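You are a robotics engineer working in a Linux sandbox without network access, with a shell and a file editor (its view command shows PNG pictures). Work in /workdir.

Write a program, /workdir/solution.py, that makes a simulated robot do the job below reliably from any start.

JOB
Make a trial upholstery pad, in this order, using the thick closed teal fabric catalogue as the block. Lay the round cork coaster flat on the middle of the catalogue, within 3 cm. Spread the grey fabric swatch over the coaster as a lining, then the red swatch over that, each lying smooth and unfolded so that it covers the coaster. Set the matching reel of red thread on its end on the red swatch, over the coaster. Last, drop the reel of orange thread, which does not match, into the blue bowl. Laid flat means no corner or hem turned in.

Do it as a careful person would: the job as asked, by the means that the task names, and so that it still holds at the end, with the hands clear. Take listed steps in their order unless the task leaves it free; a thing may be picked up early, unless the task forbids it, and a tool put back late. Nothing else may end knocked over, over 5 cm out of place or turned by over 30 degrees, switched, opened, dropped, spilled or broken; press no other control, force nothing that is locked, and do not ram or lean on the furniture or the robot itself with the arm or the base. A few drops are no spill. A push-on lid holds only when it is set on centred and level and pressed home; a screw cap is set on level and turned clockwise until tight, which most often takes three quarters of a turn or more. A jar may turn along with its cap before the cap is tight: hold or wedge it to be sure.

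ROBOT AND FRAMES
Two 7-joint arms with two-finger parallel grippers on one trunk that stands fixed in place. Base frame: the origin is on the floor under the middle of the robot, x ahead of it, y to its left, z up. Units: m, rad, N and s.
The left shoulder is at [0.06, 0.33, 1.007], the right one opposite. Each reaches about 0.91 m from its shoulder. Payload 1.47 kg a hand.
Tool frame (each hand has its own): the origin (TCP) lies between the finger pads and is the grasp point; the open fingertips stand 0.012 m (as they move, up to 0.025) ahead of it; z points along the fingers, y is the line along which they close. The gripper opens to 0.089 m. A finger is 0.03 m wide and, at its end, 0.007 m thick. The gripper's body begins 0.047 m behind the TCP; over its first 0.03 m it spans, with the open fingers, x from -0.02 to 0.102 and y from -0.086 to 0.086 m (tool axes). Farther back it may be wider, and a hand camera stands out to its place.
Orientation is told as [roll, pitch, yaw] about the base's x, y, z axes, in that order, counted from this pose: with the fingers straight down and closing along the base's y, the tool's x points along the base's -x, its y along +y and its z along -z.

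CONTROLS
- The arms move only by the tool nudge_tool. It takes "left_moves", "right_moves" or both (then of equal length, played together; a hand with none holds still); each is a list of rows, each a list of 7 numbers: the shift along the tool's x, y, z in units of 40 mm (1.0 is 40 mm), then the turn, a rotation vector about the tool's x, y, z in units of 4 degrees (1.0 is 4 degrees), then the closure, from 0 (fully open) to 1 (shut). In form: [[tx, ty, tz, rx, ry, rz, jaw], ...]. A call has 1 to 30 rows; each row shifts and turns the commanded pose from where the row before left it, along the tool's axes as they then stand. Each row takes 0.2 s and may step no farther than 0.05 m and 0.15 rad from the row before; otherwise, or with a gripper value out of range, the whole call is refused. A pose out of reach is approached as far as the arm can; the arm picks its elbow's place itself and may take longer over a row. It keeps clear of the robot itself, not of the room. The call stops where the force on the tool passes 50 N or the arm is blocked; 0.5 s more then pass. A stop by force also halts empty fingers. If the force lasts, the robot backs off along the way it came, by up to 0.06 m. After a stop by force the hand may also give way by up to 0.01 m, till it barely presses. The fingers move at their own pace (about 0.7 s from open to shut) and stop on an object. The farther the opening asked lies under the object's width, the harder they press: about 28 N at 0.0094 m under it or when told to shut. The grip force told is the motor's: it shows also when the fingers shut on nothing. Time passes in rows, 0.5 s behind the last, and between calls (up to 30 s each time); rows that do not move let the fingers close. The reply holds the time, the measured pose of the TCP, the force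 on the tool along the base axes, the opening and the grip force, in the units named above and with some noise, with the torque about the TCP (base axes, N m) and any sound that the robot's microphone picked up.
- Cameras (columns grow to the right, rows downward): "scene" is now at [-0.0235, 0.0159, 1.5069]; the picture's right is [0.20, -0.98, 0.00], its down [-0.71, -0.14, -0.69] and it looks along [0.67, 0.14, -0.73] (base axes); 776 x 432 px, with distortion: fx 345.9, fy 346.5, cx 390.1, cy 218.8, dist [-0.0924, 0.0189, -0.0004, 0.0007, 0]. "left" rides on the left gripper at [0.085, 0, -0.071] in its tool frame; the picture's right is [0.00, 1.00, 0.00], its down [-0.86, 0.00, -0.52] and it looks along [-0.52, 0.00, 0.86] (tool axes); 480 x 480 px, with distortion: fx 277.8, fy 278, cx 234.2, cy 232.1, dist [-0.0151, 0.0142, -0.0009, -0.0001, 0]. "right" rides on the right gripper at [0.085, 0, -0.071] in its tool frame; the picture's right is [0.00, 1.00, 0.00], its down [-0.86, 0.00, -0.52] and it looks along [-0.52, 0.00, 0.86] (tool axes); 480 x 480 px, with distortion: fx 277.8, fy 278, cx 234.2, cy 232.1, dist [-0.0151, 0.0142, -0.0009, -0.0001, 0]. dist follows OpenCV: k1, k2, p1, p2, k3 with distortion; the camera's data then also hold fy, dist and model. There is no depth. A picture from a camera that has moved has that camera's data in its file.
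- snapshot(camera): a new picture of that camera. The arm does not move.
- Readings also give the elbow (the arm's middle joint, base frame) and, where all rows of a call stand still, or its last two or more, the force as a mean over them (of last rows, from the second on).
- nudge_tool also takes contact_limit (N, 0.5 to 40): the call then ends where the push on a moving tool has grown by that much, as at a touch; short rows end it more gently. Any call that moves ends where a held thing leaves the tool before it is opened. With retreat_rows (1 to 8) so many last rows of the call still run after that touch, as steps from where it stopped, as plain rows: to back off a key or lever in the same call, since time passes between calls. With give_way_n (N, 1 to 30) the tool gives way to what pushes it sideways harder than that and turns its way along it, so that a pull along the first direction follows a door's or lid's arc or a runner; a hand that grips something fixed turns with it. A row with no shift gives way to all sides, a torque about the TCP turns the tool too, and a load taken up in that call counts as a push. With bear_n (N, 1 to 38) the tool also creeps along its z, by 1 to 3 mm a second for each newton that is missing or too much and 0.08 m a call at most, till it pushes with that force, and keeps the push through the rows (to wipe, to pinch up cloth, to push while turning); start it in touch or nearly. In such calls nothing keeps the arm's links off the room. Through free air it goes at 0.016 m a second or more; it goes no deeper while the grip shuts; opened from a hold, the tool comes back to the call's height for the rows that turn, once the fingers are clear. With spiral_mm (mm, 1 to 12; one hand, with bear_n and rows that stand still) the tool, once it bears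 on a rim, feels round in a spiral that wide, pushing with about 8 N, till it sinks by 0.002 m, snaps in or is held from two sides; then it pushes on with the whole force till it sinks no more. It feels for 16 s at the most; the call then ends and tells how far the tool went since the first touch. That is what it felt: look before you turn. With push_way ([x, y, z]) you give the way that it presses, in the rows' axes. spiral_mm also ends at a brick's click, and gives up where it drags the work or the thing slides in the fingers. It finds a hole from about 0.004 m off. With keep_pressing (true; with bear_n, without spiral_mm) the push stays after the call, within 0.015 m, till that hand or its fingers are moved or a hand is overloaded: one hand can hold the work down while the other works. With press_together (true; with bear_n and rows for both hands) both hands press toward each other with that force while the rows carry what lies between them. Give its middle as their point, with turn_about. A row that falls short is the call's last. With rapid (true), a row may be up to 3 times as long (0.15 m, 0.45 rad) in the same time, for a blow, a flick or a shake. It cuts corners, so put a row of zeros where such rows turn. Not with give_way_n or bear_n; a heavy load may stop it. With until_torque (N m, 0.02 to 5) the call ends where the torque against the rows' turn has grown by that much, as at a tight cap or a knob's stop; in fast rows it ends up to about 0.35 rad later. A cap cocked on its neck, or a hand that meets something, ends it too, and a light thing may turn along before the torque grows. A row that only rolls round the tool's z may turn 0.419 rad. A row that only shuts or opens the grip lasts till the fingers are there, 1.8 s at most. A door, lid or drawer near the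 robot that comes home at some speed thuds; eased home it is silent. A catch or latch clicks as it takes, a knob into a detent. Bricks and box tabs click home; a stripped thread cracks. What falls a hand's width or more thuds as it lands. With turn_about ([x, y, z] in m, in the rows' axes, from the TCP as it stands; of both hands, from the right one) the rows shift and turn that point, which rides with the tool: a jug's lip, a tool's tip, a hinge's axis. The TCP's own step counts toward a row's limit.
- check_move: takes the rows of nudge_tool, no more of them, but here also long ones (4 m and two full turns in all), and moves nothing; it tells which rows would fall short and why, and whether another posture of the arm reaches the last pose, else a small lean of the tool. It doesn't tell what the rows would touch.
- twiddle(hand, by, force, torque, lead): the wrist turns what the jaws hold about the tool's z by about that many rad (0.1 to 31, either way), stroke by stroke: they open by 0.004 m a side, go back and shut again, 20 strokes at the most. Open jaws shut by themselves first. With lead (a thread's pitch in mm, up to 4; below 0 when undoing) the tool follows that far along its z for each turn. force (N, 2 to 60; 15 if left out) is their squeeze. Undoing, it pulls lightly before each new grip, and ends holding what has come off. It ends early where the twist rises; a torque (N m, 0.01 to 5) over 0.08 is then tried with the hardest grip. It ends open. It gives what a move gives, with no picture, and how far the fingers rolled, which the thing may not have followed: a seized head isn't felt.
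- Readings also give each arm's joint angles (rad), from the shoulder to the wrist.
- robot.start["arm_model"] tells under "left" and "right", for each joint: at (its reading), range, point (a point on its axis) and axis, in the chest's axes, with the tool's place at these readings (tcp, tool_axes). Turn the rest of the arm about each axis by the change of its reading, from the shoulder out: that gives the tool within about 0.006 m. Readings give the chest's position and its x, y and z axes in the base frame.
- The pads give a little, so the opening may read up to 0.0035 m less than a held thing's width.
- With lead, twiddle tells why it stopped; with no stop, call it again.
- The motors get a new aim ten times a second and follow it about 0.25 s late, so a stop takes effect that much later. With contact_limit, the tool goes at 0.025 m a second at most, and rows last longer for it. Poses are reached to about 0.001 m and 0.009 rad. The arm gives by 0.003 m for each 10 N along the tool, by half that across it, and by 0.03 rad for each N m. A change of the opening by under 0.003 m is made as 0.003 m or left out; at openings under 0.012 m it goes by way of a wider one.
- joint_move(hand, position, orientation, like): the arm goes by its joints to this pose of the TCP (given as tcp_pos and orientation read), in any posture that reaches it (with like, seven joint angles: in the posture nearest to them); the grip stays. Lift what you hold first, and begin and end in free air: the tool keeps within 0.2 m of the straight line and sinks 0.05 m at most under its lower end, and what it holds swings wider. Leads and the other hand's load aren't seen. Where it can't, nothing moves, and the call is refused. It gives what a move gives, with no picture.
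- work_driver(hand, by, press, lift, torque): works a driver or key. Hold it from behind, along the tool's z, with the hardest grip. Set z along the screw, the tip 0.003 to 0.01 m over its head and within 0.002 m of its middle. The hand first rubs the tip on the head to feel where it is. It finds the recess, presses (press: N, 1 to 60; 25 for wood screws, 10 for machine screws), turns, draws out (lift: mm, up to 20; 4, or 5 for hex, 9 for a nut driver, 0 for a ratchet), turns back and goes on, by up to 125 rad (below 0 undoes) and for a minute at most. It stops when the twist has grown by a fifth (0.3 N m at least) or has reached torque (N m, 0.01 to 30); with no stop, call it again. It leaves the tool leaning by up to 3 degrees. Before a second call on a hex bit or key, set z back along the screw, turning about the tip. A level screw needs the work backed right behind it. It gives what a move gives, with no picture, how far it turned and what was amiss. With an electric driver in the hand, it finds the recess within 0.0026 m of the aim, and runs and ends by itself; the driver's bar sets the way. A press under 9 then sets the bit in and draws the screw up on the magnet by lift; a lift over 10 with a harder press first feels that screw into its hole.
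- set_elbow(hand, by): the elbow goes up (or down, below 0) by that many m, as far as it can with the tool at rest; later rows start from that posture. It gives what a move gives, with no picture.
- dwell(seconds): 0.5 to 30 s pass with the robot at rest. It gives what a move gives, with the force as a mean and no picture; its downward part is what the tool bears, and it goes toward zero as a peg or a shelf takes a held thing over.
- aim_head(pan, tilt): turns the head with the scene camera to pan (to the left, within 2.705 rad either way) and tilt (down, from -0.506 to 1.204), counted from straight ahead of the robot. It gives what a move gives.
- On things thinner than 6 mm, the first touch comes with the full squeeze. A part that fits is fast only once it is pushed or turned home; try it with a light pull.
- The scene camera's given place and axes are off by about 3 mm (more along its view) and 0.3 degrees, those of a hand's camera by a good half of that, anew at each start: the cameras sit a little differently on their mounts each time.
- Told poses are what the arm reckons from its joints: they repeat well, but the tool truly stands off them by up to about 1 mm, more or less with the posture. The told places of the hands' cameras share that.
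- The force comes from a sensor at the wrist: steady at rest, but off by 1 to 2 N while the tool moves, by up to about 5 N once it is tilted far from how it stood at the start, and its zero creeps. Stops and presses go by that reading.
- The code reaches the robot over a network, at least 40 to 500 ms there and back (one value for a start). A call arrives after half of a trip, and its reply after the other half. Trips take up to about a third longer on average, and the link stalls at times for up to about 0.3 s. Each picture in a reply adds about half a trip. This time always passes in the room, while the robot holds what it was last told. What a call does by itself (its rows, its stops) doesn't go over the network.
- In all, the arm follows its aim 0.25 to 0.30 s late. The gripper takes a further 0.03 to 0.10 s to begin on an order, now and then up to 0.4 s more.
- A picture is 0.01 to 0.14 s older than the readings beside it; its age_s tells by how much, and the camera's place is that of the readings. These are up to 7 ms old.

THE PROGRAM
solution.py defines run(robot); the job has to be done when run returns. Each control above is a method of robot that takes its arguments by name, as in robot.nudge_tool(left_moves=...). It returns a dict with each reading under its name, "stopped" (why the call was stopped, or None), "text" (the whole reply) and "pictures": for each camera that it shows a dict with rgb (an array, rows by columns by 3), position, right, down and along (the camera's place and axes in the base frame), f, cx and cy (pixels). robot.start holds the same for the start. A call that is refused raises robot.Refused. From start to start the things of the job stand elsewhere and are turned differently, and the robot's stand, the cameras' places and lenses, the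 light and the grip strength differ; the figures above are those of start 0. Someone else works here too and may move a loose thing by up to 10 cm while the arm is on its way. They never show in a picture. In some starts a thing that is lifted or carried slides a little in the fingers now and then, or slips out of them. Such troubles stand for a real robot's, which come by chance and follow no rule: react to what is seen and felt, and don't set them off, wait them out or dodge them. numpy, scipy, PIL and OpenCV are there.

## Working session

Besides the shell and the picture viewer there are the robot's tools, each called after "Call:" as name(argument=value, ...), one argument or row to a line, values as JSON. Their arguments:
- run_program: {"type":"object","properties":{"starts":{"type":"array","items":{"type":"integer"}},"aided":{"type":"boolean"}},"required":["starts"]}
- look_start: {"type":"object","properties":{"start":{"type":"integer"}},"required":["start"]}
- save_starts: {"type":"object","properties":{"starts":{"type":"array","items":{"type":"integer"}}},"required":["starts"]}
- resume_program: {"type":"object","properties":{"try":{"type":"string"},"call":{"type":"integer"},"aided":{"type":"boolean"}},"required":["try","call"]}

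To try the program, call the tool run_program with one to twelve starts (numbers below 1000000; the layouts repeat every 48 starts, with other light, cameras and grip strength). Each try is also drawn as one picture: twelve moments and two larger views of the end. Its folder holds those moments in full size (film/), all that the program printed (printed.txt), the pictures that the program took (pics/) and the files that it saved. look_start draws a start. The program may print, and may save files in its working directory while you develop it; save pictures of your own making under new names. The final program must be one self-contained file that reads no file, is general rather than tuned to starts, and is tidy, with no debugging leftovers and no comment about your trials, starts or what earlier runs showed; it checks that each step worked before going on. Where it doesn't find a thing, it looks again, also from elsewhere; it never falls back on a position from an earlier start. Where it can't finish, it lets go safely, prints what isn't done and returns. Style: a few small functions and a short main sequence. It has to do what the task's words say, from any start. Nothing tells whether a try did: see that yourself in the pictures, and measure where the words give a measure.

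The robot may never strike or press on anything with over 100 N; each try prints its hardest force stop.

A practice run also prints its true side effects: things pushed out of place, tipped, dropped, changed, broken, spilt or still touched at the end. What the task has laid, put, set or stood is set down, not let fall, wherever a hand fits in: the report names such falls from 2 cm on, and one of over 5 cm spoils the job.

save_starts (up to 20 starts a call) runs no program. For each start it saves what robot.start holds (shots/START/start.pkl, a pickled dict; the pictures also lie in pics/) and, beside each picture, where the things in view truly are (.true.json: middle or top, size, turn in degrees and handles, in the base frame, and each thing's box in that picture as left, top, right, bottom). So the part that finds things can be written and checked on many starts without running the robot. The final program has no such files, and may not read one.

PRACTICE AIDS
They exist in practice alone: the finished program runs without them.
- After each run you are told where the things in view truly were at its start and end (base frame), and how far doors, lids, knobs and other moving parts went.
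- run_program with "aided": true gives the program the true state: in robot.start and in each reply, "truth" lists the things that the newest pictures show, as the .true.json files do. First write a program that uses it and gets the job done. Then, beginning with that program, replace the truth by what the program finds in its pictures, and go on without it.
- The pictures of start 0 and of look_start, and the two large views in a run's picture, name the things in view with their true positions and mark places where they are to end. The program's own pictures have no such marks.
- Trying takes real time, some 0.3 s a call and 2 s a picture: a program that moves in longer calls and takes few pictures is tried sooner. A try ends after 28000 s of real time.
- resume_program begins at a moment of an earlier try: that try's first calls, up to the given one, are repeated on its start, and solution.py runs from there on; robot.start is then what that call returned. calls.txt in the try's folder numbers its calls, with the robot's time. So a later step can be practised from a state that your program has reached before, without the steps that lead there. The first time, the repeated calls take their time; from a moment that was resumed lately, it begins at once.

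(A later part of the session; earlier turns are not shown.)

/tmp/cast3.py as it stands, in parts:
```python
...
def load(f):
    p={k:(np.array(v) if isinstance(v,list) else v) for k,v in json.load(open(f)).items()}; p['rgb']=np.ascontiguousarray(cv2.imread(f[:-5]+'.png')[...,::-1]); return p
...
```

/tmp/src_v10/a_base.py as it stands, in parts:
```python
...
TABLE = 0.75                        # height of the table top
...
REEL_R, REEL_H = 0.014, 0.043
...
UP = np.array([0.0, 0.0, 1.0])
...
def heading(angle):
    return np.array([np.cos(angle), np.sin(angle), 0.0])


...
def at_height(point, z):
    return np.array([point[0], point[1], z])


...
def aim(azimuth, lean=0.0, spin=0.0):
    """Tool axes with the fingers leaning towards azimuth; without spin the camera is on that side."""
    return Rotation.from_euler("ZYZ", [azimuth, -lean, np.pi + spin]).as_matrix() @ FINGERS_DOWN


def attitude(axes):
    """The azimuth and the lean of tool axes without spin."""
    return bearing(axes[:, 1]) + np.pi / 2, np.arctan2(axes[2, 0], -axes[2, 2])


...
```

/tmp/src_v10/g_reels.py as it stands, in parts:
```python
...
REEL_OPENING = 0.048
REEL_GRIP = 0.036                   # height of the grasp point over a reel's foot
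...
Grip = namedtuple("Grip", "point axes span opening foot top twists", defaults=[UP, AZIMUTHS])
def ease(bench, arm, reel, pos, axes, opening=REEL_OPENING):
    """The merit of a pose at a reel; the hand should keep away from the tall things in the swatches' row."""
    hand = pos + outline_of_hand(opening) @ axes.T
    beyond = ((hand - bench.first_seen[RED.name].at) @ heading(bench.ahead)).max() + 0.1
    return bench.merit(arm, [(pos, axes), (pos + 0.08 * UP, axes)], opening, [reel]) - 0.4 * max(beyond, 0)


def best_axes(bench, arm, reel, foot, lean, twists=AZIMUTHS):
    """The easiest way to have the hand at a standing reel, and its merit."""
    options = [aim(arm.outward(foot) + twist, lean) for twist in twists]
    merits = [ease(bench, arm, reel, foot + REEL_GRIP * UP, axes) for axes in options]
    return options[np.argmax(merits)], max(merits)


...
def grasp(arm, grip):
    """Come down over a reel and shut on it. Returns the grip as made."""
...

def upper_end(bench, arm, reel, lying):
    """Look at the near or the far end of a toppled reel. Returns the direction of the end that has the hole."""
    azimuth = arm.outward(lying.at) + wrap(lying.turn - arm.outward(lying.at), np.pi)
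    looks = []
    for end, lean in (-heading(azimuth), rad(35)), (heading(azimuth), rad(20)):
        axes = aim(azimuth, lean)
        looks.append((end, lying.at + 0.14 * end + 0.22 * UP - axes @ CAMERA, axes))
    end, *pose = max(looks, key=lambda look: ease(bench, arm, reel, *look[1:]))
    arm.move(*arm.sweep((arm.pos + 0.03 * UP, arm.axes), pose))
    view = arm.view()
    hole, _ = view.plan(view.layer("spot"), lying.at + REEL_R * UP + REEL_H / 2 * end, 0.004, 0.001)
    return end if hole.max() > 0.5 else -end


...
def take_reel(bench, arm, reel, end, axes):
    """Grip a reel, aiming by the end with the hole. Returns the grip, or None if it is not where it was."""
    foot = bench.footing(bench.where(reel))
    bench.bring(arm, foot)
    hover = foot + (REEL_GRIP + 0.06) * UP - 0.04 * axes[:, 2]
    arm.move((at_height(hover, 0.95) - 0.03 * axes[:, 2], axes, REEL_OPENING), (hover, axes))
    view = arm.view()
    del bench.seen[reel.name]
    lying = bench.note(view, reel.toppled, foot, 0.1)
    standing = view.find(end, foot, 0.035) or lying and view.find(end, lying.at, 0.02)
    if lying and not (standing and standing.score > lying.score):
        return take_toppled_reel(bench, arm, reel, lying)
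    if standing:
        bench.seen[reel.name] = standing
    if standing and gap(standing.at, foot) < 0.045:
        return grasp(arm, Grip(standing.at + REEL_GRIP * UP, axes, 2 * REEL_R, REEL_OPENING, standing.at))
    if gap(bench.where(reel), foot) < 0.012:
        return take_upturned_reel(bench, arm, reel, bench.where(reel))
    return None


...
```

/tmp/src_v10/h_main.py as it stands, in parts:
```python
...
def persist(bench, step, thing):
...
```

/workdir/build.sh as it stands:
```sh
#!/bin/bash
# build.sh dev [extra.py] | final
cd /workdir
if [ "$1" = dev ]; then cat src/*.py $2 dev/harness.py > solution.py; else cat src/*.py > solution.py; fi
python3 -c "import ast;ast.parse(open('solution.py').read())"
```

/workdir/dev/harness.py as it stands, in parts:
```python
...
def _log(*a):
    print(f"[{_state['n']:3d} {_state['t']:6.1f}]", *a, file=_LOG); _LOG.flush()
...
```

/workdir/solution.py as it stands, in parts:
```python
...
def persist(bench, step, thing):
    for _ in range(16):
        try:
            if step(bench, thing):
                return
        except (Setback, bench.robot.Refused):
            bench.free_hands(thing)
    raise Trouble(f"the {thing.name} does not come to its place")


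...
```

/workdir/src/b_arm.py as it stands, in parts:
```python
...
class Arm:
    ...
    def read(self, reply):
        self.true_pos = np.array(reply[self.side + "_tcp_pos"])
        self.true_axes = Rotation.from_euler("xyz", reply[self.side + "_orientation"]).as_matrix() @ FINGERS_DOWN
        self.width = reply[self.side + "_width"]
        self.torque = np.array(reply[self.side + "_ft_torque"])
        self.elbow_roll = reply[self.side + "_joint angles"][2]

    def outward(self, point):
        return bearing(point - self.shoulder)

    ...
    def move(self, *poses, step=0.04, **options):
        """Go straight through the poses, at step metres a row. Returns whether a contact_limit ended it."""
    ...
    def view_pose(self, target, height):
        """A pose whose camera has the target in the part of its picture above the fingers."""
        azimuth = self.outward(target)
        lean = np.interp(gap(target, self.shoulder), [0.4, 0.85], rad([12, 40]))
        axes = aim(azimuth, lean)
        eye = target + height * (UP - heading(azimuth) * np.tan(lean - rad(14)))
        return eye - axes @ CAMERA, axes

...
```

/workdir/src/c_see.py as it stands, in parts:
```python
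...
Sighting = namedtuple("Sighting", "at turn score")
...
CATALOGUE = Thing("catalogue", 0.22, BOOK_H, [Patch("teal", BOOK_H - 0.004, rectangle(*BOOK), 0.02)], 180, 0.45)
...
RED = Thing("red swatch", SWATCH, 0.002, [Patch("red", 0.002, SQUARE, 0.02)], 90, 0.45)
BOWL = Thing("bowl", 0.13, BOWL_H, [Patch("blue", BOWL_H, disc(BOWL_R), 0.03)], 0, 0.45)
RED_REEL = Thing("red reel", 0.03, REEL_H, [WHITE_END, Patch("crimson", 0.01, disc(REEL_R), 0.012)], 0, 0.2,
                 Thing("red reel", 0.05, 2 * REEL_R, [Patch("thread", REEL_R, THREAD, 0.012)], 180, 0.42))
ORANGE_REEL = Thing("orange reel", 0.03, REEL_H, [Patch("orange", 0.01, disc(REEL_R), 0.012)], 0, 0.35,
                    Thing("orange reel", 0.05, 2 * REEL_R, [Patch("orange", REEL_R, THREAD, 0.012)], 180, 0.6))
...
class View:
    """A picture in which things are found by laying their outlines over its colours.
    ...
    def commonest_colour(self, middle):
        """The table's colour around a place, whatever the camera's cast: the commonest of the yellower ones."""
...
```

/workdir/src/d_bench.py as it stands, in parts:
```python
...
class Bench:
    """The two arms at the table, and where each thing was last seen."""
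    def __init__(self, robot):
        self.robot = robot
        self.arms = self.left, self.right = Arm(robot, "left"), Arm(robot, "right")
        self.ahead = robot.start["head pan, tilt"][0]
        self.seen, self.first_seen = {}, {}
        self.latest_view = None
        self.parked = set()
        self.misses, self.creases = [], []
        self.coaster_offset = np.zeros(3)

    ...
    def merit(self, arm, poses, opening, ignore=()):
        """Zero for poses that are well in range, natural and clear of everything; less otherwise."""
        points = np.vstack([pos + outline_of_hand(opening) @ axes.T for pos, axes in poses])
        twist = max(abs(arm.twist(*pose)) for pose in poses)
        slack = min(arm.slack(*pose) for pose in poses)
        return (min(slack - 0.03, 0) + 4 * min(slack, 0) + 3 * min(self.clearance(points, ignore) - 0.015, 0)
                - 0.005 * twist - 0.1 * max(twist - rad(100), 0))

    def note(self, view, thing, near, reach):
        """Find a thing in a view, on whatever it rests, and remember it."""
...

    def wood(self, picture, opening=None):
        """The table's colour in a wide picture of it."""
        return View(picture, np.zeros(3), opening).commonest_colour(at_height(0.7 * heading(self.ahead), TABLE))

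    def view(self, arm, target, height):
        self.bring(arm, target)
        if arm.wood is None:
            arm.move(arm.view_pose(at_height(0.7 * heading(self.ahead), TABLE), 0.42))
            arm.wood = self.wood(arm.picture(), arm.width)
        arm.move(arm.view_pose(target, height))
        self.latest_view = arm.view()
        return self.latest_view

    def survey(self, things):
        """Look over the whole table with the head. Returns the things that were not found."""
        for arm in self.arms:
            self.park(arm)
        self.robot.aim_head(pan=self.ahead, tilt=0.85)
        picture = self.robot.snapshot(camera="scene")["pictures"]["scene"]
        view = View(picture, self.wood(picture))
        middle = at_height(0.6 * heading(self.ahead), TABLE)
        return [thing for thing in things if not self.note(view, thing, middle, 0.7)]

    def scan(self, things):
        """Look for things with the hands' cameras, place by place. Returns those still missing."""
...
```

```bash
cd /workdir && ls runs/077_start269 runs/077_start269/pics | head -80; sed -n 150,215p runs/077_start269/calls.txt | cut -c1-220; cat dev/harness.py
```

```text
runs/077_start269:
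calls.txt
film
film.png
pics
printed.txt
solution.py

runs/077_start269/pics:
000_left.json
000_left.png
000_right.json
000_right.png
000_scene.json
000_scene.png
005_scene.json
005_scene.png
009_left.json
009_left.png
011_left.json
011_left.png
013_left.json
013_left.png
016_left.json
016_left.png
018_left.json
018_left.png
020_left.json
020_left.png
026_left.json
026_left.png
034_left.json
034_left.png
036_left.json
036_left.png
048_left.json
048_left.png
061_left.json
061_left.png
063_left.json
063_left.png
065_left.json
065_left.png
068_left.json
068_left.png
075_left.json
075_left.png
081_left.json
081_left.png
085_left.json
085_left.png
094_left.json
094_left.png
096_left.json
096_left.png
103_right.json
103_right.png
106_right.json
106_right.png
110_right.json
110_right.png
115_right.json
115_right.png
119_right.json
119_right.png
133_left.json
133_left.png
135_left.json
135_left.png
142_right.json
142_right.png
145_right.json
145_right.png
151_right.json
151_right.png
158_right.json
158_right.png
160_right.json
160_right.png
163_right.json
150 278.2 s nudge_tool
151 278.4 s snapshot
152 281.9 s nudge_tool
153 282.0 s snapshot
154 283.5 s nudge_tool
155 285.6 s nudge_tool
156 286.5 s nudge_tool
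157 288.0 s nudge_tool
158 290.1 s nudge_tool
159 292.9 s nudge_tool
160 293.1 s snapshot
161 296.5 s nudge_tool
162 296.7 s snapshot
163 298.2 s nudge_tool
164 300.5 s nudge_tool
165 301.5 s nudge_tool
166 302.9 s nudge_tool
167 305.0 s nudge_tool
168 308.1 s nudge_tool
169 308.3 s snapshot
170 311.7 s nudge_tool
171 311.9 s snapshot
172 313.3 s nudge_tool
173 315.5 s nudge_tool
174 316.3 s nudge_tool
175 317.8 s nudge_tool
176 319.9 s nudge_tool
177 322.8 s nudge_tool
178 324.5 s joint_move
179 325.9 s nudge_tool
180 326.1 s snapshot
181 329.5 s nudge_tool
182 329.7 s snapshot
183 331.0 s nudge_tool
184 333.3 s nudge_tool
185 334.2 s nudge_tool
186 335.6 s nudge_tool
187 337.7 s nudge_tool
188 340.5 s nudge_tool
189 340.7 s snapshot
190 344.1 s nudge_tool
191 344.2 s snapshot
192 345.4 s nudge_tool
193 347.6 s nudge_tool
194 348.5 s nudge_tool
195 349.9 s nudge_tool
196 352.0 s nudge_tool
197 354.9 s nudge_tool
198 355.1 s snapshot
199 358.5 s nudge_tool
200 358.6 s snapshot
201 359.9 s nudge_tool
202 362.0 s nudge_tool
203 362.9 s nudge_tool
204 364.4 s nudge_tool
205 366.4 s nudge_tool
206 369.2 s nudge_tool
207 370.8 s joint_move
208 372.1 s nudge_tool
209 372.2 s snapshot
210 375.5 s nudge_tool
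211 375.6 s snapshot
212 377.1 s nudge_tool
213 379.2 s nudge_tool
214 380.1 s nudge_tool
215 381.6 s nudge_tool


# ======== development harness (not part of the final program)
import json as _json, pickle as _pickle, time as _time, traceback as _tb
np.set_printoptions(precision=3, suppress=True, linewidth=200)
_run = run
_LOG = open('log.txt', 'w')
_state = {'truth': [], 't': 0, 'n': 0, 'views': []}
def _log(*a):
    print(f"[{_state['n']:3d} {_state['t']:6.1f}]", *a, file=_LOG); _LOG.flush()
_NAMES = {'catalogue': 'fabric catalogue', 'coaster': 'coaster', 'grey swatch': 'fabric swatch', 'red swatch': 'fabric swatch', 'bowl': 'slop bowl',
          'red reel': 'thread spool', 'orange reel': 'thread spool', "reel's hole": 'thread spool'}
class _Spy:
    def __init__(s, robot): s._r = robot; s.start = robot.start; s.Refused = robot.Refused
    def __getattr__(s, name):
        def call(**kw):
            _state['n'] += 1
            try: r = getattr(s._r, name)(**kw)
            except s.Refused as e:
                _log('REFUSED', name, str(e)[:300]); raise
            _state['t'] = r.get('t', _state['t'])
            if name == 'snapshot':
                _state['truth'] = r.get('truth', [])
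                p = dict(r['pictures'][kw['camera']]); p['rgb'] = cv2.imencode('.png', p['rgb'])[1]
                _state['views'].append((_state['n'], kw['camera'], p, _state['truth'], r.get(kw['camera'] + '_width')))
            extra = [l for l in r['text'].split('\n') if not l.startswith(('t:', 'left_', 'right_', 'chest', 'head pan', 'taken', 'left joints', 'right joints')) and 'changed by as much' not in l]
            side = kw.get('hand') or ('left' if 'left_moves' in kw else 'right' if 'right_moves' in kw else None)
            if side:
                opt = {k: v for k, v in kw.items() if k in ('contact_limit', 'bear_n')}
                if opt or _state.get('phase') == 'reach_for_hem': opt['T'] = np.array(r[side + '_ft_torque'])
                _log(' ', name[:5], side[0], np.array(r[side + '_tcp_pos']), 'w', r[side + '_width'], 'F', np.round(r[side + '_contact_force'], 1), 'q', np.round(r[side + '_joint angles'], 1), 'el', round(r[side + '_elbow'][2], 2), opt or '', ('!! ' + ' | '.join(extra)[:260]) if extra else '')
            return r
        return call
_find = View.find
def _spy_find(self, thing, near, reach, facing=0.0):
    f = _find(self, thing._replace(least_score=0), near, reach, facing)
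    ts = [t for t in _state['truth'] if t['name'] == _NAMES.get(thing.name) and 'centre' in t]
    note = ''
    if ts:
        t = min(ts, key=lambda t: gap(t['centre'], f.at))
        note = f"err {np.round((f.at - t['centre'])[:2] * 1000)} " + ' '.join(f'{k}={t[k]}' for k in ('centre', 'tilt', 'lies_open', 'top_z') if k in t)
    _log('SEE', thing.name, f'{f.score:.2f}', 'ok' if f.score >= thing.least_score else 'NO', f.at, f'{np.degrees(f.turn):.0f}', note)
    return f if f.score >= thing.least_score else None
View.find = _spy_find
def _trace(name):
    fn = globals()[name]
    def wrapped(*a, **k):
        _log('>>', name, a[2].name if name == 'persist' else ''); _state['phase'] = name
        outer = _state.get('step')
        if name == 'persist': _state['step'] = a[2].name
        try: out = fn(*a, **k)
        except (Setback, Trouble) as e:
            _log('<< RAISED', name, repr(e)); raise
        if name == 'persist': _state['step'] = outer
        if name == 'grasp': _log('<< grip lean', round(np.degrees(attitude(out.axes)[1])), 'twist', round(np.degrees(a[0].twist(out.point, out.axes))), 'w', a[0].width, 'top', out.top)
        if isinstance(out, (bool, np.bool_)): _log('<<', name, out)
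        return out
    globals()[name] = wrapped
for _n in ('reach_for_hem push_coaster drag_coaster scoop_coaster set_coaster_down pinch_up drape drape_over_coaster release_and_pat lies_open peel_off put_back take_reel take_toppled_reel take_upturned_reel upper_end grasp carry_reel persist' + ' ' + globals().get('_EXTRA', '')).split():
    if _n in globals(): _trace(_n)
def _verdict_full(robot):
    robot.aim_head(pan=robot.start['head pan, tilt'][0], tilt=0.85); robot.snapshot(camera='scene')
    T = _state['truth']; P = lambda t: np.array(t.get('centre', t.get('top')))
    last = lambda name: [t for v in _state['views'] for t in v[3] if t['name'] == name][-1]
    book, co, bowl = P(last('fabric catalogue')), P(last('coaster')), P(last('slop bowl'))
    out = f'coaster {gap(book, co) * 1000:.0f}'; ok = gap(book, co) < 0.025
    sw = sorted((t for t in T if t['name'] == 'fabric swatch' and gap(P(t), co) < 0.07), key=lambda t: P(t)[2]); ok &= len(sw) == 2
    for t in sw:
        c = np.array(t['own_corners'])[:, :2]; e = np.roll(c, -1, 0) - c; d = co[:2] - c
        m = (abs(e[:, 0] * d[:, 1] - e[:, 1] * d[:, 0]) / norm(e, axis=1)).min() - 0.05
        out += f" | margin {m * 1000:.0f} open {t['lies_open']} top {t['top_z']}"; ok &= m > 0 and t['lies_open'] > 0.97
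    sp = [t for t in T if t['name'] == 'thread spool'] + [t for v in _state['views'][-2:-1] for t in v[3] if t['name'] == 'thread spool']
    r = min(sp, key=lambda t: gap(P(t), co)); o = min(sp, key=lambda t: gap(P(t), bowl))
    out += f" | reel {gap(P(r), co) * 1000:.0f} tilt {r['tilt']} | bowl {gap(P(o), bowl) * 1000:.0f}"; ok &= gap(P(r), co) < 0.025 and r['tilt'] < 5 and gap(P(o), bowl) < 0.05
    text = open('log.txt').read()
    _log('VERDICT', 'GOOD' if ok else 'BAD', out, '| setbacks', text.count('RAISED'), 'slips', text.count('): the held thing left the tool; the commanded pose is now the measured one\')'), 'drapes', text.count('>> drape '), 'pinches', text.count('>> pinch_up'))
def run(robot):
    try: globals().get('_experiment', _run)(_Spy(robot))
    except Exception:
        _log(_tb.format_exc()); print(_tb.format_exc()[-600:])
    try: globals().get("_verdict", _verdict_full)(_Spy(robot))
    except Exception: _log(_tb.format_exc())
    _pickle.dump(_state['views'], open('views.pkl', 'wb'))
```

```bash
cd /workdir && cat dev/x10.py; sed -n 128,152p runs/077_start269/calls.txt; ls runs/077_start269/pics | grep png | tr '\n' ' '; cat tools/strip.py
```

```text
def _experiment(robot):
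    bench = Bench(robot)
    bench.scan(bench.survey([CATALOGUE, COASTER, GREY, RED, RED_REEL, ORANGE_REEL, BOWL]))
    persist(bench, lay_coaster, COASTER)
def _verdict(robot): pass
128 238.6 s nudge_tool
129 240.0 s nudge_tool
130 240.2 s snapshot
131 244.6 s nudge_tool
132 244.7 s snapshot
133 248.3 s nudge_tool
134 248.4 s snapshot
135 249.9 s nudge_tool
136 252.4 s nudge_tool
137 254.2 s nudge_tool
138 255.7 s nudge_tool
139 257.1 s nudge_tool
140 259.4 s nudge_tool
141 262.2 s nudge_tool
142 262.3 s snapshot
143 265.6 s nudge_tool
144 265.8 s snapshot
145 268.4 s nudge_tool
146 271.7 s joint_move
147 272.9 s aim_head
148 273.1 s snapshot
149 276.2 s joint_move
150 278.2 s nudge_tool
151 278.4 s snapshot
152 281.9 s nudge_tool
000_left.png 000_right.png 000_scene.png 005_scene.png 009_left.png 011_left.png 013_left.png 016_left.png 018_left.png 020_left.png 026_left.png 034_left.png 036_left.png 048_left.png 061_left.png 063_left.png 065_left.png 068_left.png 075_left.png 081_left.png 085_left.png 094_left.png 096_left.png 103_right.png 106_right.png 110_right.png 115_right.png 119_right.png 133_left.png 135_left.png 142_right.png 145_right.png 151_right.png 158_right.png 160_right.png 163_right.png 172_right.png 174_right.png 178_scene.png 181_right.png 183_right.png 191_right.png 193_right.png 201_right.png 203_right.png 213_right.png 215_right.png 223_right.png 225_right.png 232_right.png 235_right.png 244_right.png 246_right.png 254_right.png 256_right.png 264_right.png 266_right.png 275_right.png 278_right.png 285_right.png 287_right.png 295_right.png 297_right.png 306_right.png 309_right.png 316_right.png 318_right.png """strip.py RUN from to [cols] [size]: the program's own pictures in order"""
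import sys,glob,os,cv2,numpy as np
r,a,b=sys.argv[1],int(sys.argv[2]),int(sys.argv[3]); cols=int(sys.argv[4]) if len(sys.argv)>4 else 8; sz=int(sys.argv[5]) if len(sys.argv)>5 else 165
T=[]
for f in sorted(glob.glob(f'/workdir/runs/{r}/pics/*.png')):
    n=int(os.path.basename(f)[:3])
    if a<=n<=b:
        im=cv2.resize(cv2.imread(f),(sz,sz),interpolation=cv2.INTER_AREA); cv2.putText(im,os.path.basename(f)[:5],(2,12),0,0.42,(0,255,255),1); T.append(im)
while len(T)%cols: T.append(np.zeros((sz,sz,3),np.uint8))
cv2.imwrite(sys.argv[6] if len(sys.argv)>6 else '/workdir/view/t.jpg',np.vstack([np.hstack(T[i:i+cols]) for i in range(0,len(T),cols)]),[1,88])
```

```bash
cd /workdir && python3 tools/strip.py 077_start269 172 193 3 400 && cat > dev/x12.py <<'E'
def _experiment(robot):
    bench = Bench(robot)
    bench.ahead = _AHEAD
    bench.scan(bench.survey([CATALOGUE, RED, RED_REEL, ORANGE_REEL, BOWL]))
    bench.first_seen[RED.name] = Sighting(np.array(_RED_AT), 0, 1)
    persist(bench, drop_reel, ORANGE_REEL)
def _verdict(robot):
    robot.aim_head(pan=_AHEAD, tilt=0.85); robot.snapshot(camera='scene')
    for t in _state['truth']: _log('END', t['name'], t.get('centre', t.get('top')), t.get('tilt'))
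E
python3 - <<'E'
import json,glob
import numpy as np
p=json.load(open('/workdir/runs/077_start269/pics/005_scene.json')); print(np.arctan2(p['along'][1],p['along'][0]))
import pickle
for f in glob.glob('/workdir/shots/*/start.pkl'):
    n=int(f.split('/')[-2])
    if n%48==269%48:
        s=pickle.load(open(f,'rb')); print(n,s['head pan, tilt'])
        for t in json.load(open(glob.glob(f'/workdir/shots/{n}/pics/*scene.true.json')[0])): print(t)
E
```

```text
-0.2865127278186805
29 [-0.031, 0.757]
time_s
things
2045 [-0.288, 0.745]
time_s
things
```

View /workdir/view/t.jpg

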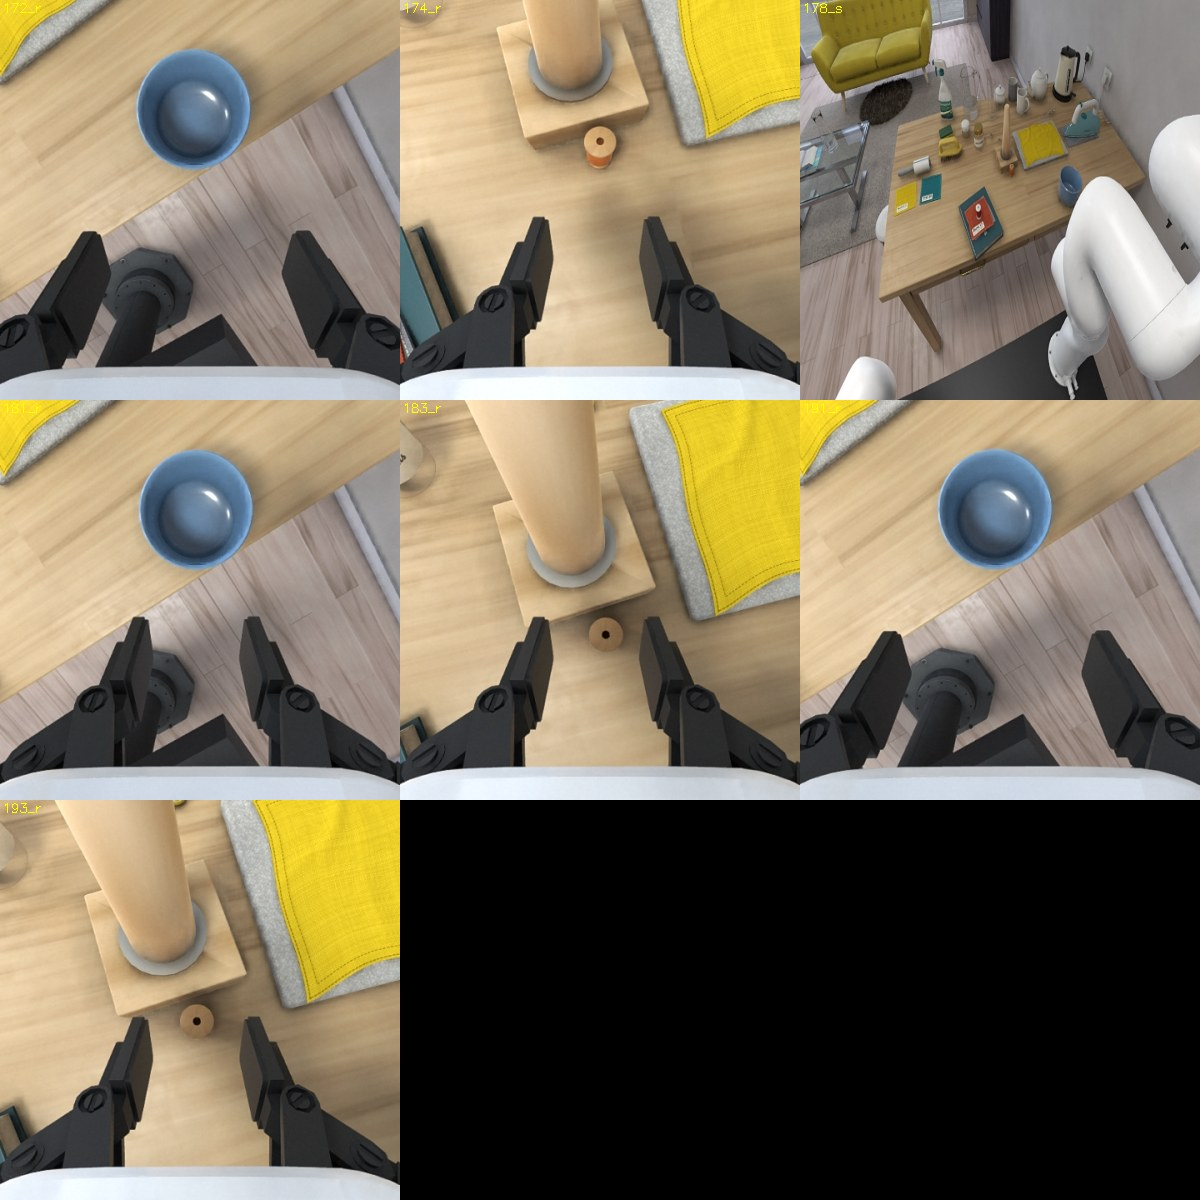

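```bash
cd /workdir && python3 - <<'E'
import json,glob
for t in json.load(open(glob.glob('/workdir/shots/2045/pics/*scene.true.json')[0]))['things']: print({k:t[k] for k in t if k in('name','centre','top','size','turn','turn_deg')})
E
sed -i 's/^def _experiment/_AHEAD, _RED_AT = -0.2865, [0.78, 0.0, 0.75]\ndef _experiment/' dev/x12.py
```

```text
{'name': 'coaster', 'centre': [0.634, 0.163, 0.753], 'size': [0.1, 0.1, 0.006]}
{'name': 'fabric catalogue', 'centre': [0.554, -0.077, 0.764], 'size': [0.22, 0.173, 0.028]}
{'name': 'fabric swatch', 'centre': [0.796, 0.039, 0.751]}
{'name': 'coaster', 'top': [0.634, 0.163, 0.756], 'size': [0.08, 0.08]}
{'name': 'fabric swatch', 'centre': [0.796, -0.121, 0.751]}
{'name': 'thread spool', 'centre': [0.564, -0.24, 0.771], 'size': [0.028, 0.028, 0.043]}
{'name': 'thread spool', 'centre': [0.65, -0.301, 0.771], 'size': [0.028, 0.028, 0.043]}
{'name': 'slop bowl', 'centre': [0.514, -0.62, 0.793], 'size': [0.13, 0.127, 0.085]}
{'name': 'fabric catalogue cover', 'centre': [0.555, -0.08, 0.776]}
```

```bash
cd /workdir && sed -i 's/\[0.78, 0.0, 0.75\]/[0.796, -0.121, 0.75]/' dev/x12.py && ./build.sh dev dev/x12.py && sed -i 's/for _ in range(16):/for _ in range(3):/' solution.py && echo ok
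```

```text
ok
```

Call:
resume_program(
  try="077_start269",
  call=146,
  aided=true,
)

```text
start 269: the program ran to its end; ended at 329 s after 36 calls; force stops 0; side effects: none; picture: runs/078_start269/film.png
truly, at the start (base frame, m): coaster middle [0.634, 0.163, 0.753], turned 176.0 degrees; fabric catalogue middle [0.554, -0.077, 0.764], turned -165.0 degrees; fabric swatch middle [0.796, 0.039, 0.751], its own corners [[0.729, 0.103, 0.751], [0.733, -0.026, 0.751], [0.862, -0.024, 0.751], [0.858, 0.105, 0.751]], 100% lying open; coaster top [0.634, 0.163, 0.756], turned 176.0 degrees; fabric swatch middle [0.796, -0.121, 0.751], its own corners [[0.734, -0.053, 0.752], [0.728, -0.182, 0.751], [0.857, -0.189, 0.751], [0.863, -0.06, 0.751]], 100% lying open; thread spool middle [0.564, -0.24, 0.771], turned 28.0 degrees; thread spool middle [0.65, -0.301, 0.771], turned 136.0 degrees; slop bowl middle [0.514, -0.62, 0.793], turned -13.0 degrees; fabric catalogue cover middle [0.555, -0.08, 0.776], turned to -0.0 degrees (shut 0.0, open 178.0)
truly, at the end (base frame, m): coaster middle [0.556, -0.076, 0.781], turned -160.0 degrees; fabric catalogue middle [0.554, -0.077, 0.764], turned -165.0 degrees; fabric swatch middle [0.558, -0.077, 0.783], its own corners [[0.601, 0.004, 0.779], [0.478, -0.035, 0.779], [0.517, -0.158, 0.779], [0.639, -0.115, 0.779]], 100% lying open; coaster top [0.556, -0.076, 0.784], turned -160.0 degrees; fabric swatch middle [0.554, -0.071, 0.785], its own corners [[0.478, -0.02, 0.779], [0.505, -0.146, 0.78], [0.631, -0.119, 0.781], [0.6, 0.006, 0.781]], 100% lying open; thread spool middle [0.555, -0.073, 0.808], turned 44.0 degrees; thread spool middle [0.715, -0.32, 0.771], turned 141.0 degrees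; slop bowl middle [0.514, -0.62, 0.793], turned -13.0 degrees; spare sofa leg middle [0.8, -0.31, 0.879], turned -86.0 degrees; spare corner block middle [0.8, -0.31, 0.769], turned -86.0 degrees; upholstery button middle [0.93, -0.3, 0.758], turned -90.0 degrees; lid middle [0.94, -0.15, 0.839], turned -90.0 degrees; button jar middle [0.94, -0.15, 0.796], turned -90.0 degrees; upholstery button middle [0.975, -0.36, 0.758], turned -90.0 degrees; upholstery button middle [0.98, -0.25, 0.758], turned -90.0 degrees; fabric catalogue cover middle [0.555, -0.08, 0.776], turned to -0.0 degrees (shut 0.0, open 178.0)
truly, parts that move: fabric catalogue cover turns from 0 (shut) to 178 (open) degrees: -0 at the start, -0 to -0 on the way, -0 at the end; sewing drawer slides from 0 (shut) to 320 (open) mm: 0 at the start, 0 to 0 on the way, 0 at the end; sticky lint roll turns from 0 (shut) to 360 (open) degrees: -0 at the start, -0 to -0 on the way, -0 at the end; dial turns from 0 (shut) to 355 (open) degrees: 0 at the start, 0 to 0 on the way, 0 at the end
Traceback (most recent call last):
  File "solution.py", line 1223, in run
    try: globals().get('_experiment', _run)(_Spy(robot))
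         ~~~~~~~~~~~~~~~~~~~~~~~~~~~~~~~~~~^^^^^^^^^^^^^
  File "solution.py", line 1142, in _experiment
    persist(bench, drop_reel, ORANGE_REEL)
    ~~~~~~~^^^^^^^^^^^^^^^^^^^^^^^^^^^^^^^
  File "solution.py", line 1196, in wrapped
    try: out = fn(*a, **k)
               ~~^^^^^^^^^
  File "solution.py", line 1121, in persist
    raise Trouble(f"the {thing.name} does not come to its place")
<run_path>.Trouble: the orange reel does not come to its place
```

```bash
cd /workdir && cut -c1-250 runs/078_start269/log.txt | sed -n 1,45p
```

```text
[  1  272.6]   joint l [0.285 0.636 1.08 ] w 0.0888 F [ 0.1 -0.1  0. ] q [-0.9 -0.5 -0.   2.2 -0.   1.2  0. ] el 1.29  
[  2  273.5]   joint r [ 0.084 -0.71   1.079] w 0.0481 F [0.2 0.2 0.3] q [-1.5 -0.5 -0.   2.2 -0.   1.2  0. ] el 1.29  
[  4  274.6] SEE catalogue 0.81 ok [ 0.562 -0.071  0.75 ] 16 err [8. 6.] centre=[0.554, -0.077, 0.764] tilt=0
[  4  274.6] SEE catalogue 0.81 ok [ 0.562 -0.071  0.75 ] 16 err [8. 6.] centre=[0.554, -0.077, 0.764] tilt=0
[  4  274.6] SEE red swatch 0.74 ok [ 0.587 -0.066  0.75 ] 13 err [29. 11.] centre=[0.558, -0.077, 0.783] lies_open=1.0 top_z=0.788
[  4  274.6] SEE red swatch 0.68 ok [ 0.562 -0.063  0.778] 15 err [8. 8.] centre=[0.554, -0.071, 0.785] lies_open=1.0 top_z=0.791
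[  4  274.6] SEE red reel 0.41 ok [ 0.592 -0.068  0.75 ] -16 err [37.  5.] centre=[0.555, -0.073, 0.808] tilt=0
[  4  274.6] SEE red reel 0.35 ok [ 0.569 -0.067  0.778] -16 err [14.  6.] centre=[0.555, -0.073, 0.808] tilt=0
[  4  274.6] SEE orange reel 0.79 ok [ 0.728 -0.316  0.75 ] -16 err [13.  4.] centre=[0.715, -0.32, 0.771] tilt=0
[  4  274.6] SEE orange reel 0.79 ok [ 0.728 -0.316  0.75 ] -16 err [13.  4.] centre=[0.715, -0.32, 0.771] tilt=0
[  4  274.6] SEE bowl 0.79 ok [ 0.517 -0.611  0.75 ] -16 err [3. 9.] centre=[0.514, -0.62, 0.793] tilt=0
[  4  274.6] SEE bowl 0.79 ok [ 0.517 -0.611  0.75 ] -16 err [3. 9.] centre=[0.514, -0.62, 0.793] tilt=0
[  4  274.6] >> persist orange reel
[  5  279.2]   joint r [ 0.383 -0.53   1.079] w 0.0481 F [-0.1  0.2  0.6] q [-0.6 -0.5 -0.   2.2  0.   1.2 -0. ] el 1.29  
[  6  281.7]   nudge r [ 0.539 -0.227  1.07 ] w 0.0481 F [-0.2 -0.3  0.3] q [-0.2 -0.3  0.3  2.2  0.2  0.8 -0.1] el 1.3  
[  8  285.2]   nudge r [ 0.435 -0.561  1.014] w 0.0481 F [ 0.3 -0.4  0.6] q [-0.6 -0.4  0.   2.4  0.   0.8 -0. ] el 1.3  
[  9  285.2] SEE bowl 0.91 ok [ 0.514 -0.62   0.75 ] -16 err [0. 0.] centre=[0.514, -0.62, 0.793] tilt=0
[  9  285.2] SEE bowl 0.91 ok [ 0.514 -0.62   0.75 ] -16 err [0. 0.] centre=[0.514, -0.62, 0.793] tilt=0
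[  9  285.2] >> take_reel 
[ 10  288.8]   nudge r [ 0.702 -0.309  0.876] w 0.0481 F [ 0.  -0.1  0.2] q [-0.2  0.4  0.3  2.  -1.3  0.2  1.4] el 1.25  
[ 11  288.8] SEE orange reel 0.02 NO [ 0.704 -0.319  0.75 ] -2 err [-11.   1.] centre=[0.715, -0.32, 0.771] tilt=0
[ 11  288.8] SEE orange reel 0.91 ok [ 0.716 -0.321  0.75 ] 0 err [ 1. -1.] centre=[0.715, -0.32, 0.771] tilt=0
[ 11  288.8] >> grasp 
[ 12  290.5]   nudge r [ 0.715 -0.32   0.826] w 0.0481 F [ 0.  -0.3  0.3] q [-0.2  0.6  0.2  1.9 -1.5  0.2  1.6] el 1.22  
[ 13  292.6]   nudge r [ 0.715 -0.321  0.801] w 0.0481 F [-0.1 -0.3  0.5] q [-0.2  0.6  0.1  1.8 -1.6  0.2  1.7] el 1.21 {'contact_limit': 3, 'T': array([0.04, 0.09, 0.04])} 
[ 14  293.5]   nudge r [ 0.715 -0.321  0.804] w 0.0481 F [ 0.2 -0.4  0.4] q [-0.2  0.6  0.1  1.8 -1.6  0.2  1.7] el 1.21  
[ 14  293.5] << RAISED grasp Setback('the reel was missed')
[ 14  293.5] << RAISED take_reel Setback('the reel was missed')
[ 15  294.9]   nudge r [ 0.715 -0.321  0.804] w 0.0707 F [ 0.3 -0.4  0.6] q [-0.2  0.6  0.1  1.8 -1.6  0.2  1.7] el 1.21  
[ 16  297.0]   nudge r [ 0.714 -0.321  0.923] w 0.0888 F [ 0.3 -0.4  0.2] q [-0.3  0.4  0.3  1.9 -1.   0.3  1.1] el 1.26  
[ 17  299.9]   nudge r [ 0.432 -0.568  1.014] w 0.0888 F [0.  0.2 0.3] q [-0.7 -0.4  0.2  2.4  0.1  0.8 -0.1] el 1.3  
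[ 18  299.9] SEE bowl 0.91 ok [ 0.514 -0.62   0.75 ] -16 err [0. 0.] centre=[0.514, -0.62, 0.793] tilt=0
[ 18  299.9] SEE bowl 0.91 ok [ 0.514 -0.62   0.75 ] -16 err [0. 0.] centre=[0.514, -0.62, 0.793] tilt=0
[ 18  299.9] >> take_reel 
[ 19  303.4]   nudge r [ 0.69  -0.313  0.878] w 0.0483 F [0.6 0.1 1. ] q [-0.4  0.4  0.5  2.  -1.4  0.3  1.5] el 1.25  
[ 20  303.4] SEE orange reel 0.01 NO [ 0.71  -0.325  0.75 ] -92 err [-5. -5.] centre=[0.715, -0.32, 0.771] tilt=0
[ 20  303.4] SEE orange reel 0.94 ok [ 0.717 -0.32   0.75 ] 0 err [2. 0.] centre=[0.715, -0.32, 0.771] tilt=0
[ 20  303.4] >> grasp 
[ 21  305.0]   nudge r [ 0.716 -0.319  0.826] w 0.0483 F [ 0.5 -0.2  0.7] q [-0.4  0.6  0.4  1.9 -1.6  0.3  1.6] el 1.22  
[ 22  307.2]   nudge r [ 0.716 -0.319  0.801] w 0.0483 F [-0.4 -0.6  1. ] q [-0.3  0.7  0.4  1.8 -1.7  0.3  1.7] el 1.21 {'contact_limit': 3, 'T': array([0.06, 0.13, 0.05])} 
[ 23  308.1]   nudge r [ 0.716 -0.319  0.805] w 0.0483 F [ 0.4 -0.1  0.2] q [-0.4  0.7  0.4  1.8 -1.7  0.3  1.7] el 1.21  
[ 23  308.1] << RAISED grasp Setback('the reel was missed')
[ 23  308.1] << RAISED take_reel Setback('the reel was missed')
[ 24  309.5]   nudge r [ 0.716 -0.319  0.804] w 0.0713 F [ 0.4 -0.1  0.1] q [-0.3  0.7  0.4  1.8 -1.7  0.3  1.7] el 1.21  
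[ 25  311.6]   nudge r [ 0.716 -0.319  0.924] w 0.0883 F [ 0.3 -0.5  0.1] q [-0.5  0.4  0.5  1.9 -1.2  0.4  1.2] el 1.26  
```

```bash
cd /workdir && python3 - <<'E'
p='src/g_reels.py'; s=open(p).read()
s=s.replace('''    """The easiest way to have the hand at a standing reel, and its merit."""
    options = [aim(arm.outward(foot) + twist, lean) for twist in twists]
    merits = [ease(bench, arm, reel, foot + REEL_GRIP * UP, axes) for axes in options]
''','''    """The easiest way to have the hand at a standing reel, unlike those that kept missing it, and its merit."""
    options = [aim(arm.outward(foot) + twist, lean) for twist in twists]
    merits = [ease(bench, arm, reel, foot + REEL_GRIP * UP, axes)
              - 0.02 * sum(axes[:, 1] @ jaws > 0.98 for jaws in bench.snags[1:]) for axes in options]
''')
s=s.replace('''def upper_end(bench''','''def take_standing_reel(bench, arm, foot, axes):
    """After a miss the fingertips reach less far past the reel, since something may stand close behind it."""
    short = 0.011 * bool(bench.snags) * heading(attitude(axes)[0])
    bench.snags.append(axes[:, 1])
    grip = grasp(arm, Grip(foot + REEL_GRIP * UP - short, axes, 2 * REEL_R, REEL_OPENING, foot))
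    bench.snags.clear()
    return grip


def upper_end(bench''')
s=s.replace('''        return grasp(arm, Grip(standing.at + REEL_GRIP * UP, axes, 2 * REEL_R, REEL_OPENING, standing.at))
''','''        return take_standing_reel(bench, arm, standing.at, axes)
''')
open(p,'w').write(s)
p='src/d_bench.py'; s=open(p).read()
s=s.replace('''        self.misses, self.creases = [], []
''','''        self.misses, self.snags, self.creases = [], [], []
''')
s=s.replace('''        self.ahead = robot.start["head pan, tilt"][0]
''','''        self.ahead = robot.start["head pan, tilt"][0]
        self.middle = at_height(0.7 * heading(self.ahead), TABLE)
''')
s=s.replace('''    def wood(self, picture, opening=None):
        """The table's colour in a wide picture of it."""
        return View(picture, np.zeros(3), opening).commonest_colour(at_height(0.7 * heading(self.ahead), TABLE))
''','''    def wood(self, picture, opening=None):
        """The table's colour in a wide picture of it."""
        return View(picture, np.zeros(3), opening).commonest_colour(self.middle)
''')
s=s.replace("arm.move(arm.view_pose(at_height(0.7 * heading(self.ahead), TABLE), 0.42))","arm.move(arm.view_pose(self.middle, 0.42))")
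s=s.replace('''        middle = at_height(0.6 * heading(self.ahead), TABLE)
        return [thing for thing in things if not self.note(view, thing, middle, 0.7)]
''','''        return [thing for thing in things if not self.note(view, thing, self.middle - 0.1 * heading(self.ahead), 0.7)]
''')
open(p,'w').write(s)
E
./build.sh dev dev/x12.py; awk 'length>120' src/*.py
```

```text
(no output)
```

Call:
resume_program(
  try="077_start269",
  call=146,
  aided=true,
)

```text
start 269: the program ran to its end; ended at 339 s after 37 calls; force stops 0; side effects: none; picture: runs/079_start269/film.png
truly, at the start (base frame, m): coaster middle [0.634, 0.163, 0.753], turned 176.0 degrees; fabric catalogue middle [0.554, -0.077, 0.764], turned -165.0 degrees; fabric swatch middle [0.796, 0.039, 0.751], its own corners [[0.729, 0.103, 0.751], [0.733, -0.026, 0.751], [0.862, -0.024, 0.751], [0.858, 0.105, 0.751]], 100% lying open; coaster top [0.634, 0.163, 0.756], turned 176.0 degrees; fabric swatch middle [0.796, -0.121, 0.751], its own corners [[0.734, -0.053, 0.752], [0.728, -0.182, 0.751], [0.857, -0.189, 0.751], [0.863, -0.06, 0.751]], 100% lying open; thread spool middle [0.564, -0.24, 0.771], turned 28.0 degrees; thread spool middle [0.65, -0.301, 0.771], turned 136.0 degrees; slop bowl middle [0.514, -0.62, 0.793], turned -13.0 degrees; fabric catalogue cover middle [0.555, -0.08, 0.776], turned to -0.0 degrees (shut 0.0, open 178.0)
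truly, at the end (base frame, m): fabric catalogue middle [0.554, -0.077, 0.764], turned -165.0 degrees; fabric swatch middle [0.558, -0.077, 0.783], its own corners [[0.601, 0.004, 0.779], [0.478, -0.035, 0.779], [0.517, -0.158, 0.779], [0.639, -0.115, 0.779]], 100% lying open; coaster top [0.556, -0.076, 0.784], turned -160.0 degrees; fabric swatch middle [0.554, -0.071, 0.785], its own corners [[0.478, -0.02, 0.779], [0.505, -0.146, 0.78], [0.631, -0.119, 0.781], [0.6, 0.006, 0.781]], 100% lying open; thread spool middle [0.555, -0.073, 0.808], turned 44.0 degrees; thread spool middle [0.514, -0.618, 0.777], turned 133.0 degrees; slop bowl middle [0.514, -0.62, 0.793], turned -13.0 degrees
truly, parts that move: fabric catalogue cover turns from 0 (shut) to 178 (open) degrees: -0 at the start, -0 to -0 on the way, -0 at the end; linen drawer slides from 0 (shut) to 320 (open) mm: 0 at the start, 0 to 0 on the way, 0 at the end; iron heat dial turns from 0 (shut) to 270 (open) degrees: 0 at the start, 0 to 0 on the way, 0 at the end
```

```bash
cd /workdir && grep -E ">>|<<|END" runs/079_start269/log.txt | cut -c1-200; ./build.sh dev; cat tools/verdict.sh
```

```text
[  4  274.6] >> persist orange reel
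[  9  285.8] >> take_reel 
[ 11  290.0] >> grasp 
[ 14  294.6] << RAISED grasp Setback('the reel was missed')
[ 14  294.6] << RAISED take_reel Setback('the reel was missed')
[ 18  301.8] >> take_reel 
[ 20  306.0] >> grasp 
[ 24  312.1] << grip lean 40 twist -15 w 0.0273 top [0. 0. 1.]
[ 24  312.1] >> carry_reel 
[ 37  338.9] END fabric catalogue [0.554, -0.077, 0.764] 0
[ 37  338.9] END fabric swatch [0.558, -0.077, 0.783] None
[ 37  338.9] END coaster [0.556, -0.076, 0.784] None
[ 37  338.9] END fabric swatch [0.554, -0.071, 0.785] None
[ 37  338.9] END thread spool [0.555, -0.073, 0.808] 0
[ 37  338.9] END thread spool [0.514, -0.618, 0.777] 0
[ 37  338.9] END slop bowl [0.514, -0.62, 0.793] 0
#!/bin/bash
for p in "$@"; do for d in /workdir/runs/$p*; do echo "$(basename $d) $(grep VERDICT $d/log.txt)"; grep 'RAISED\|injected\|REFUSED\|Traceback\|drape_over_coaster False\|lies_open False\|drag_' $d/log.txt | cut -c1-130 | sed 's/^/      /'; done; done
```

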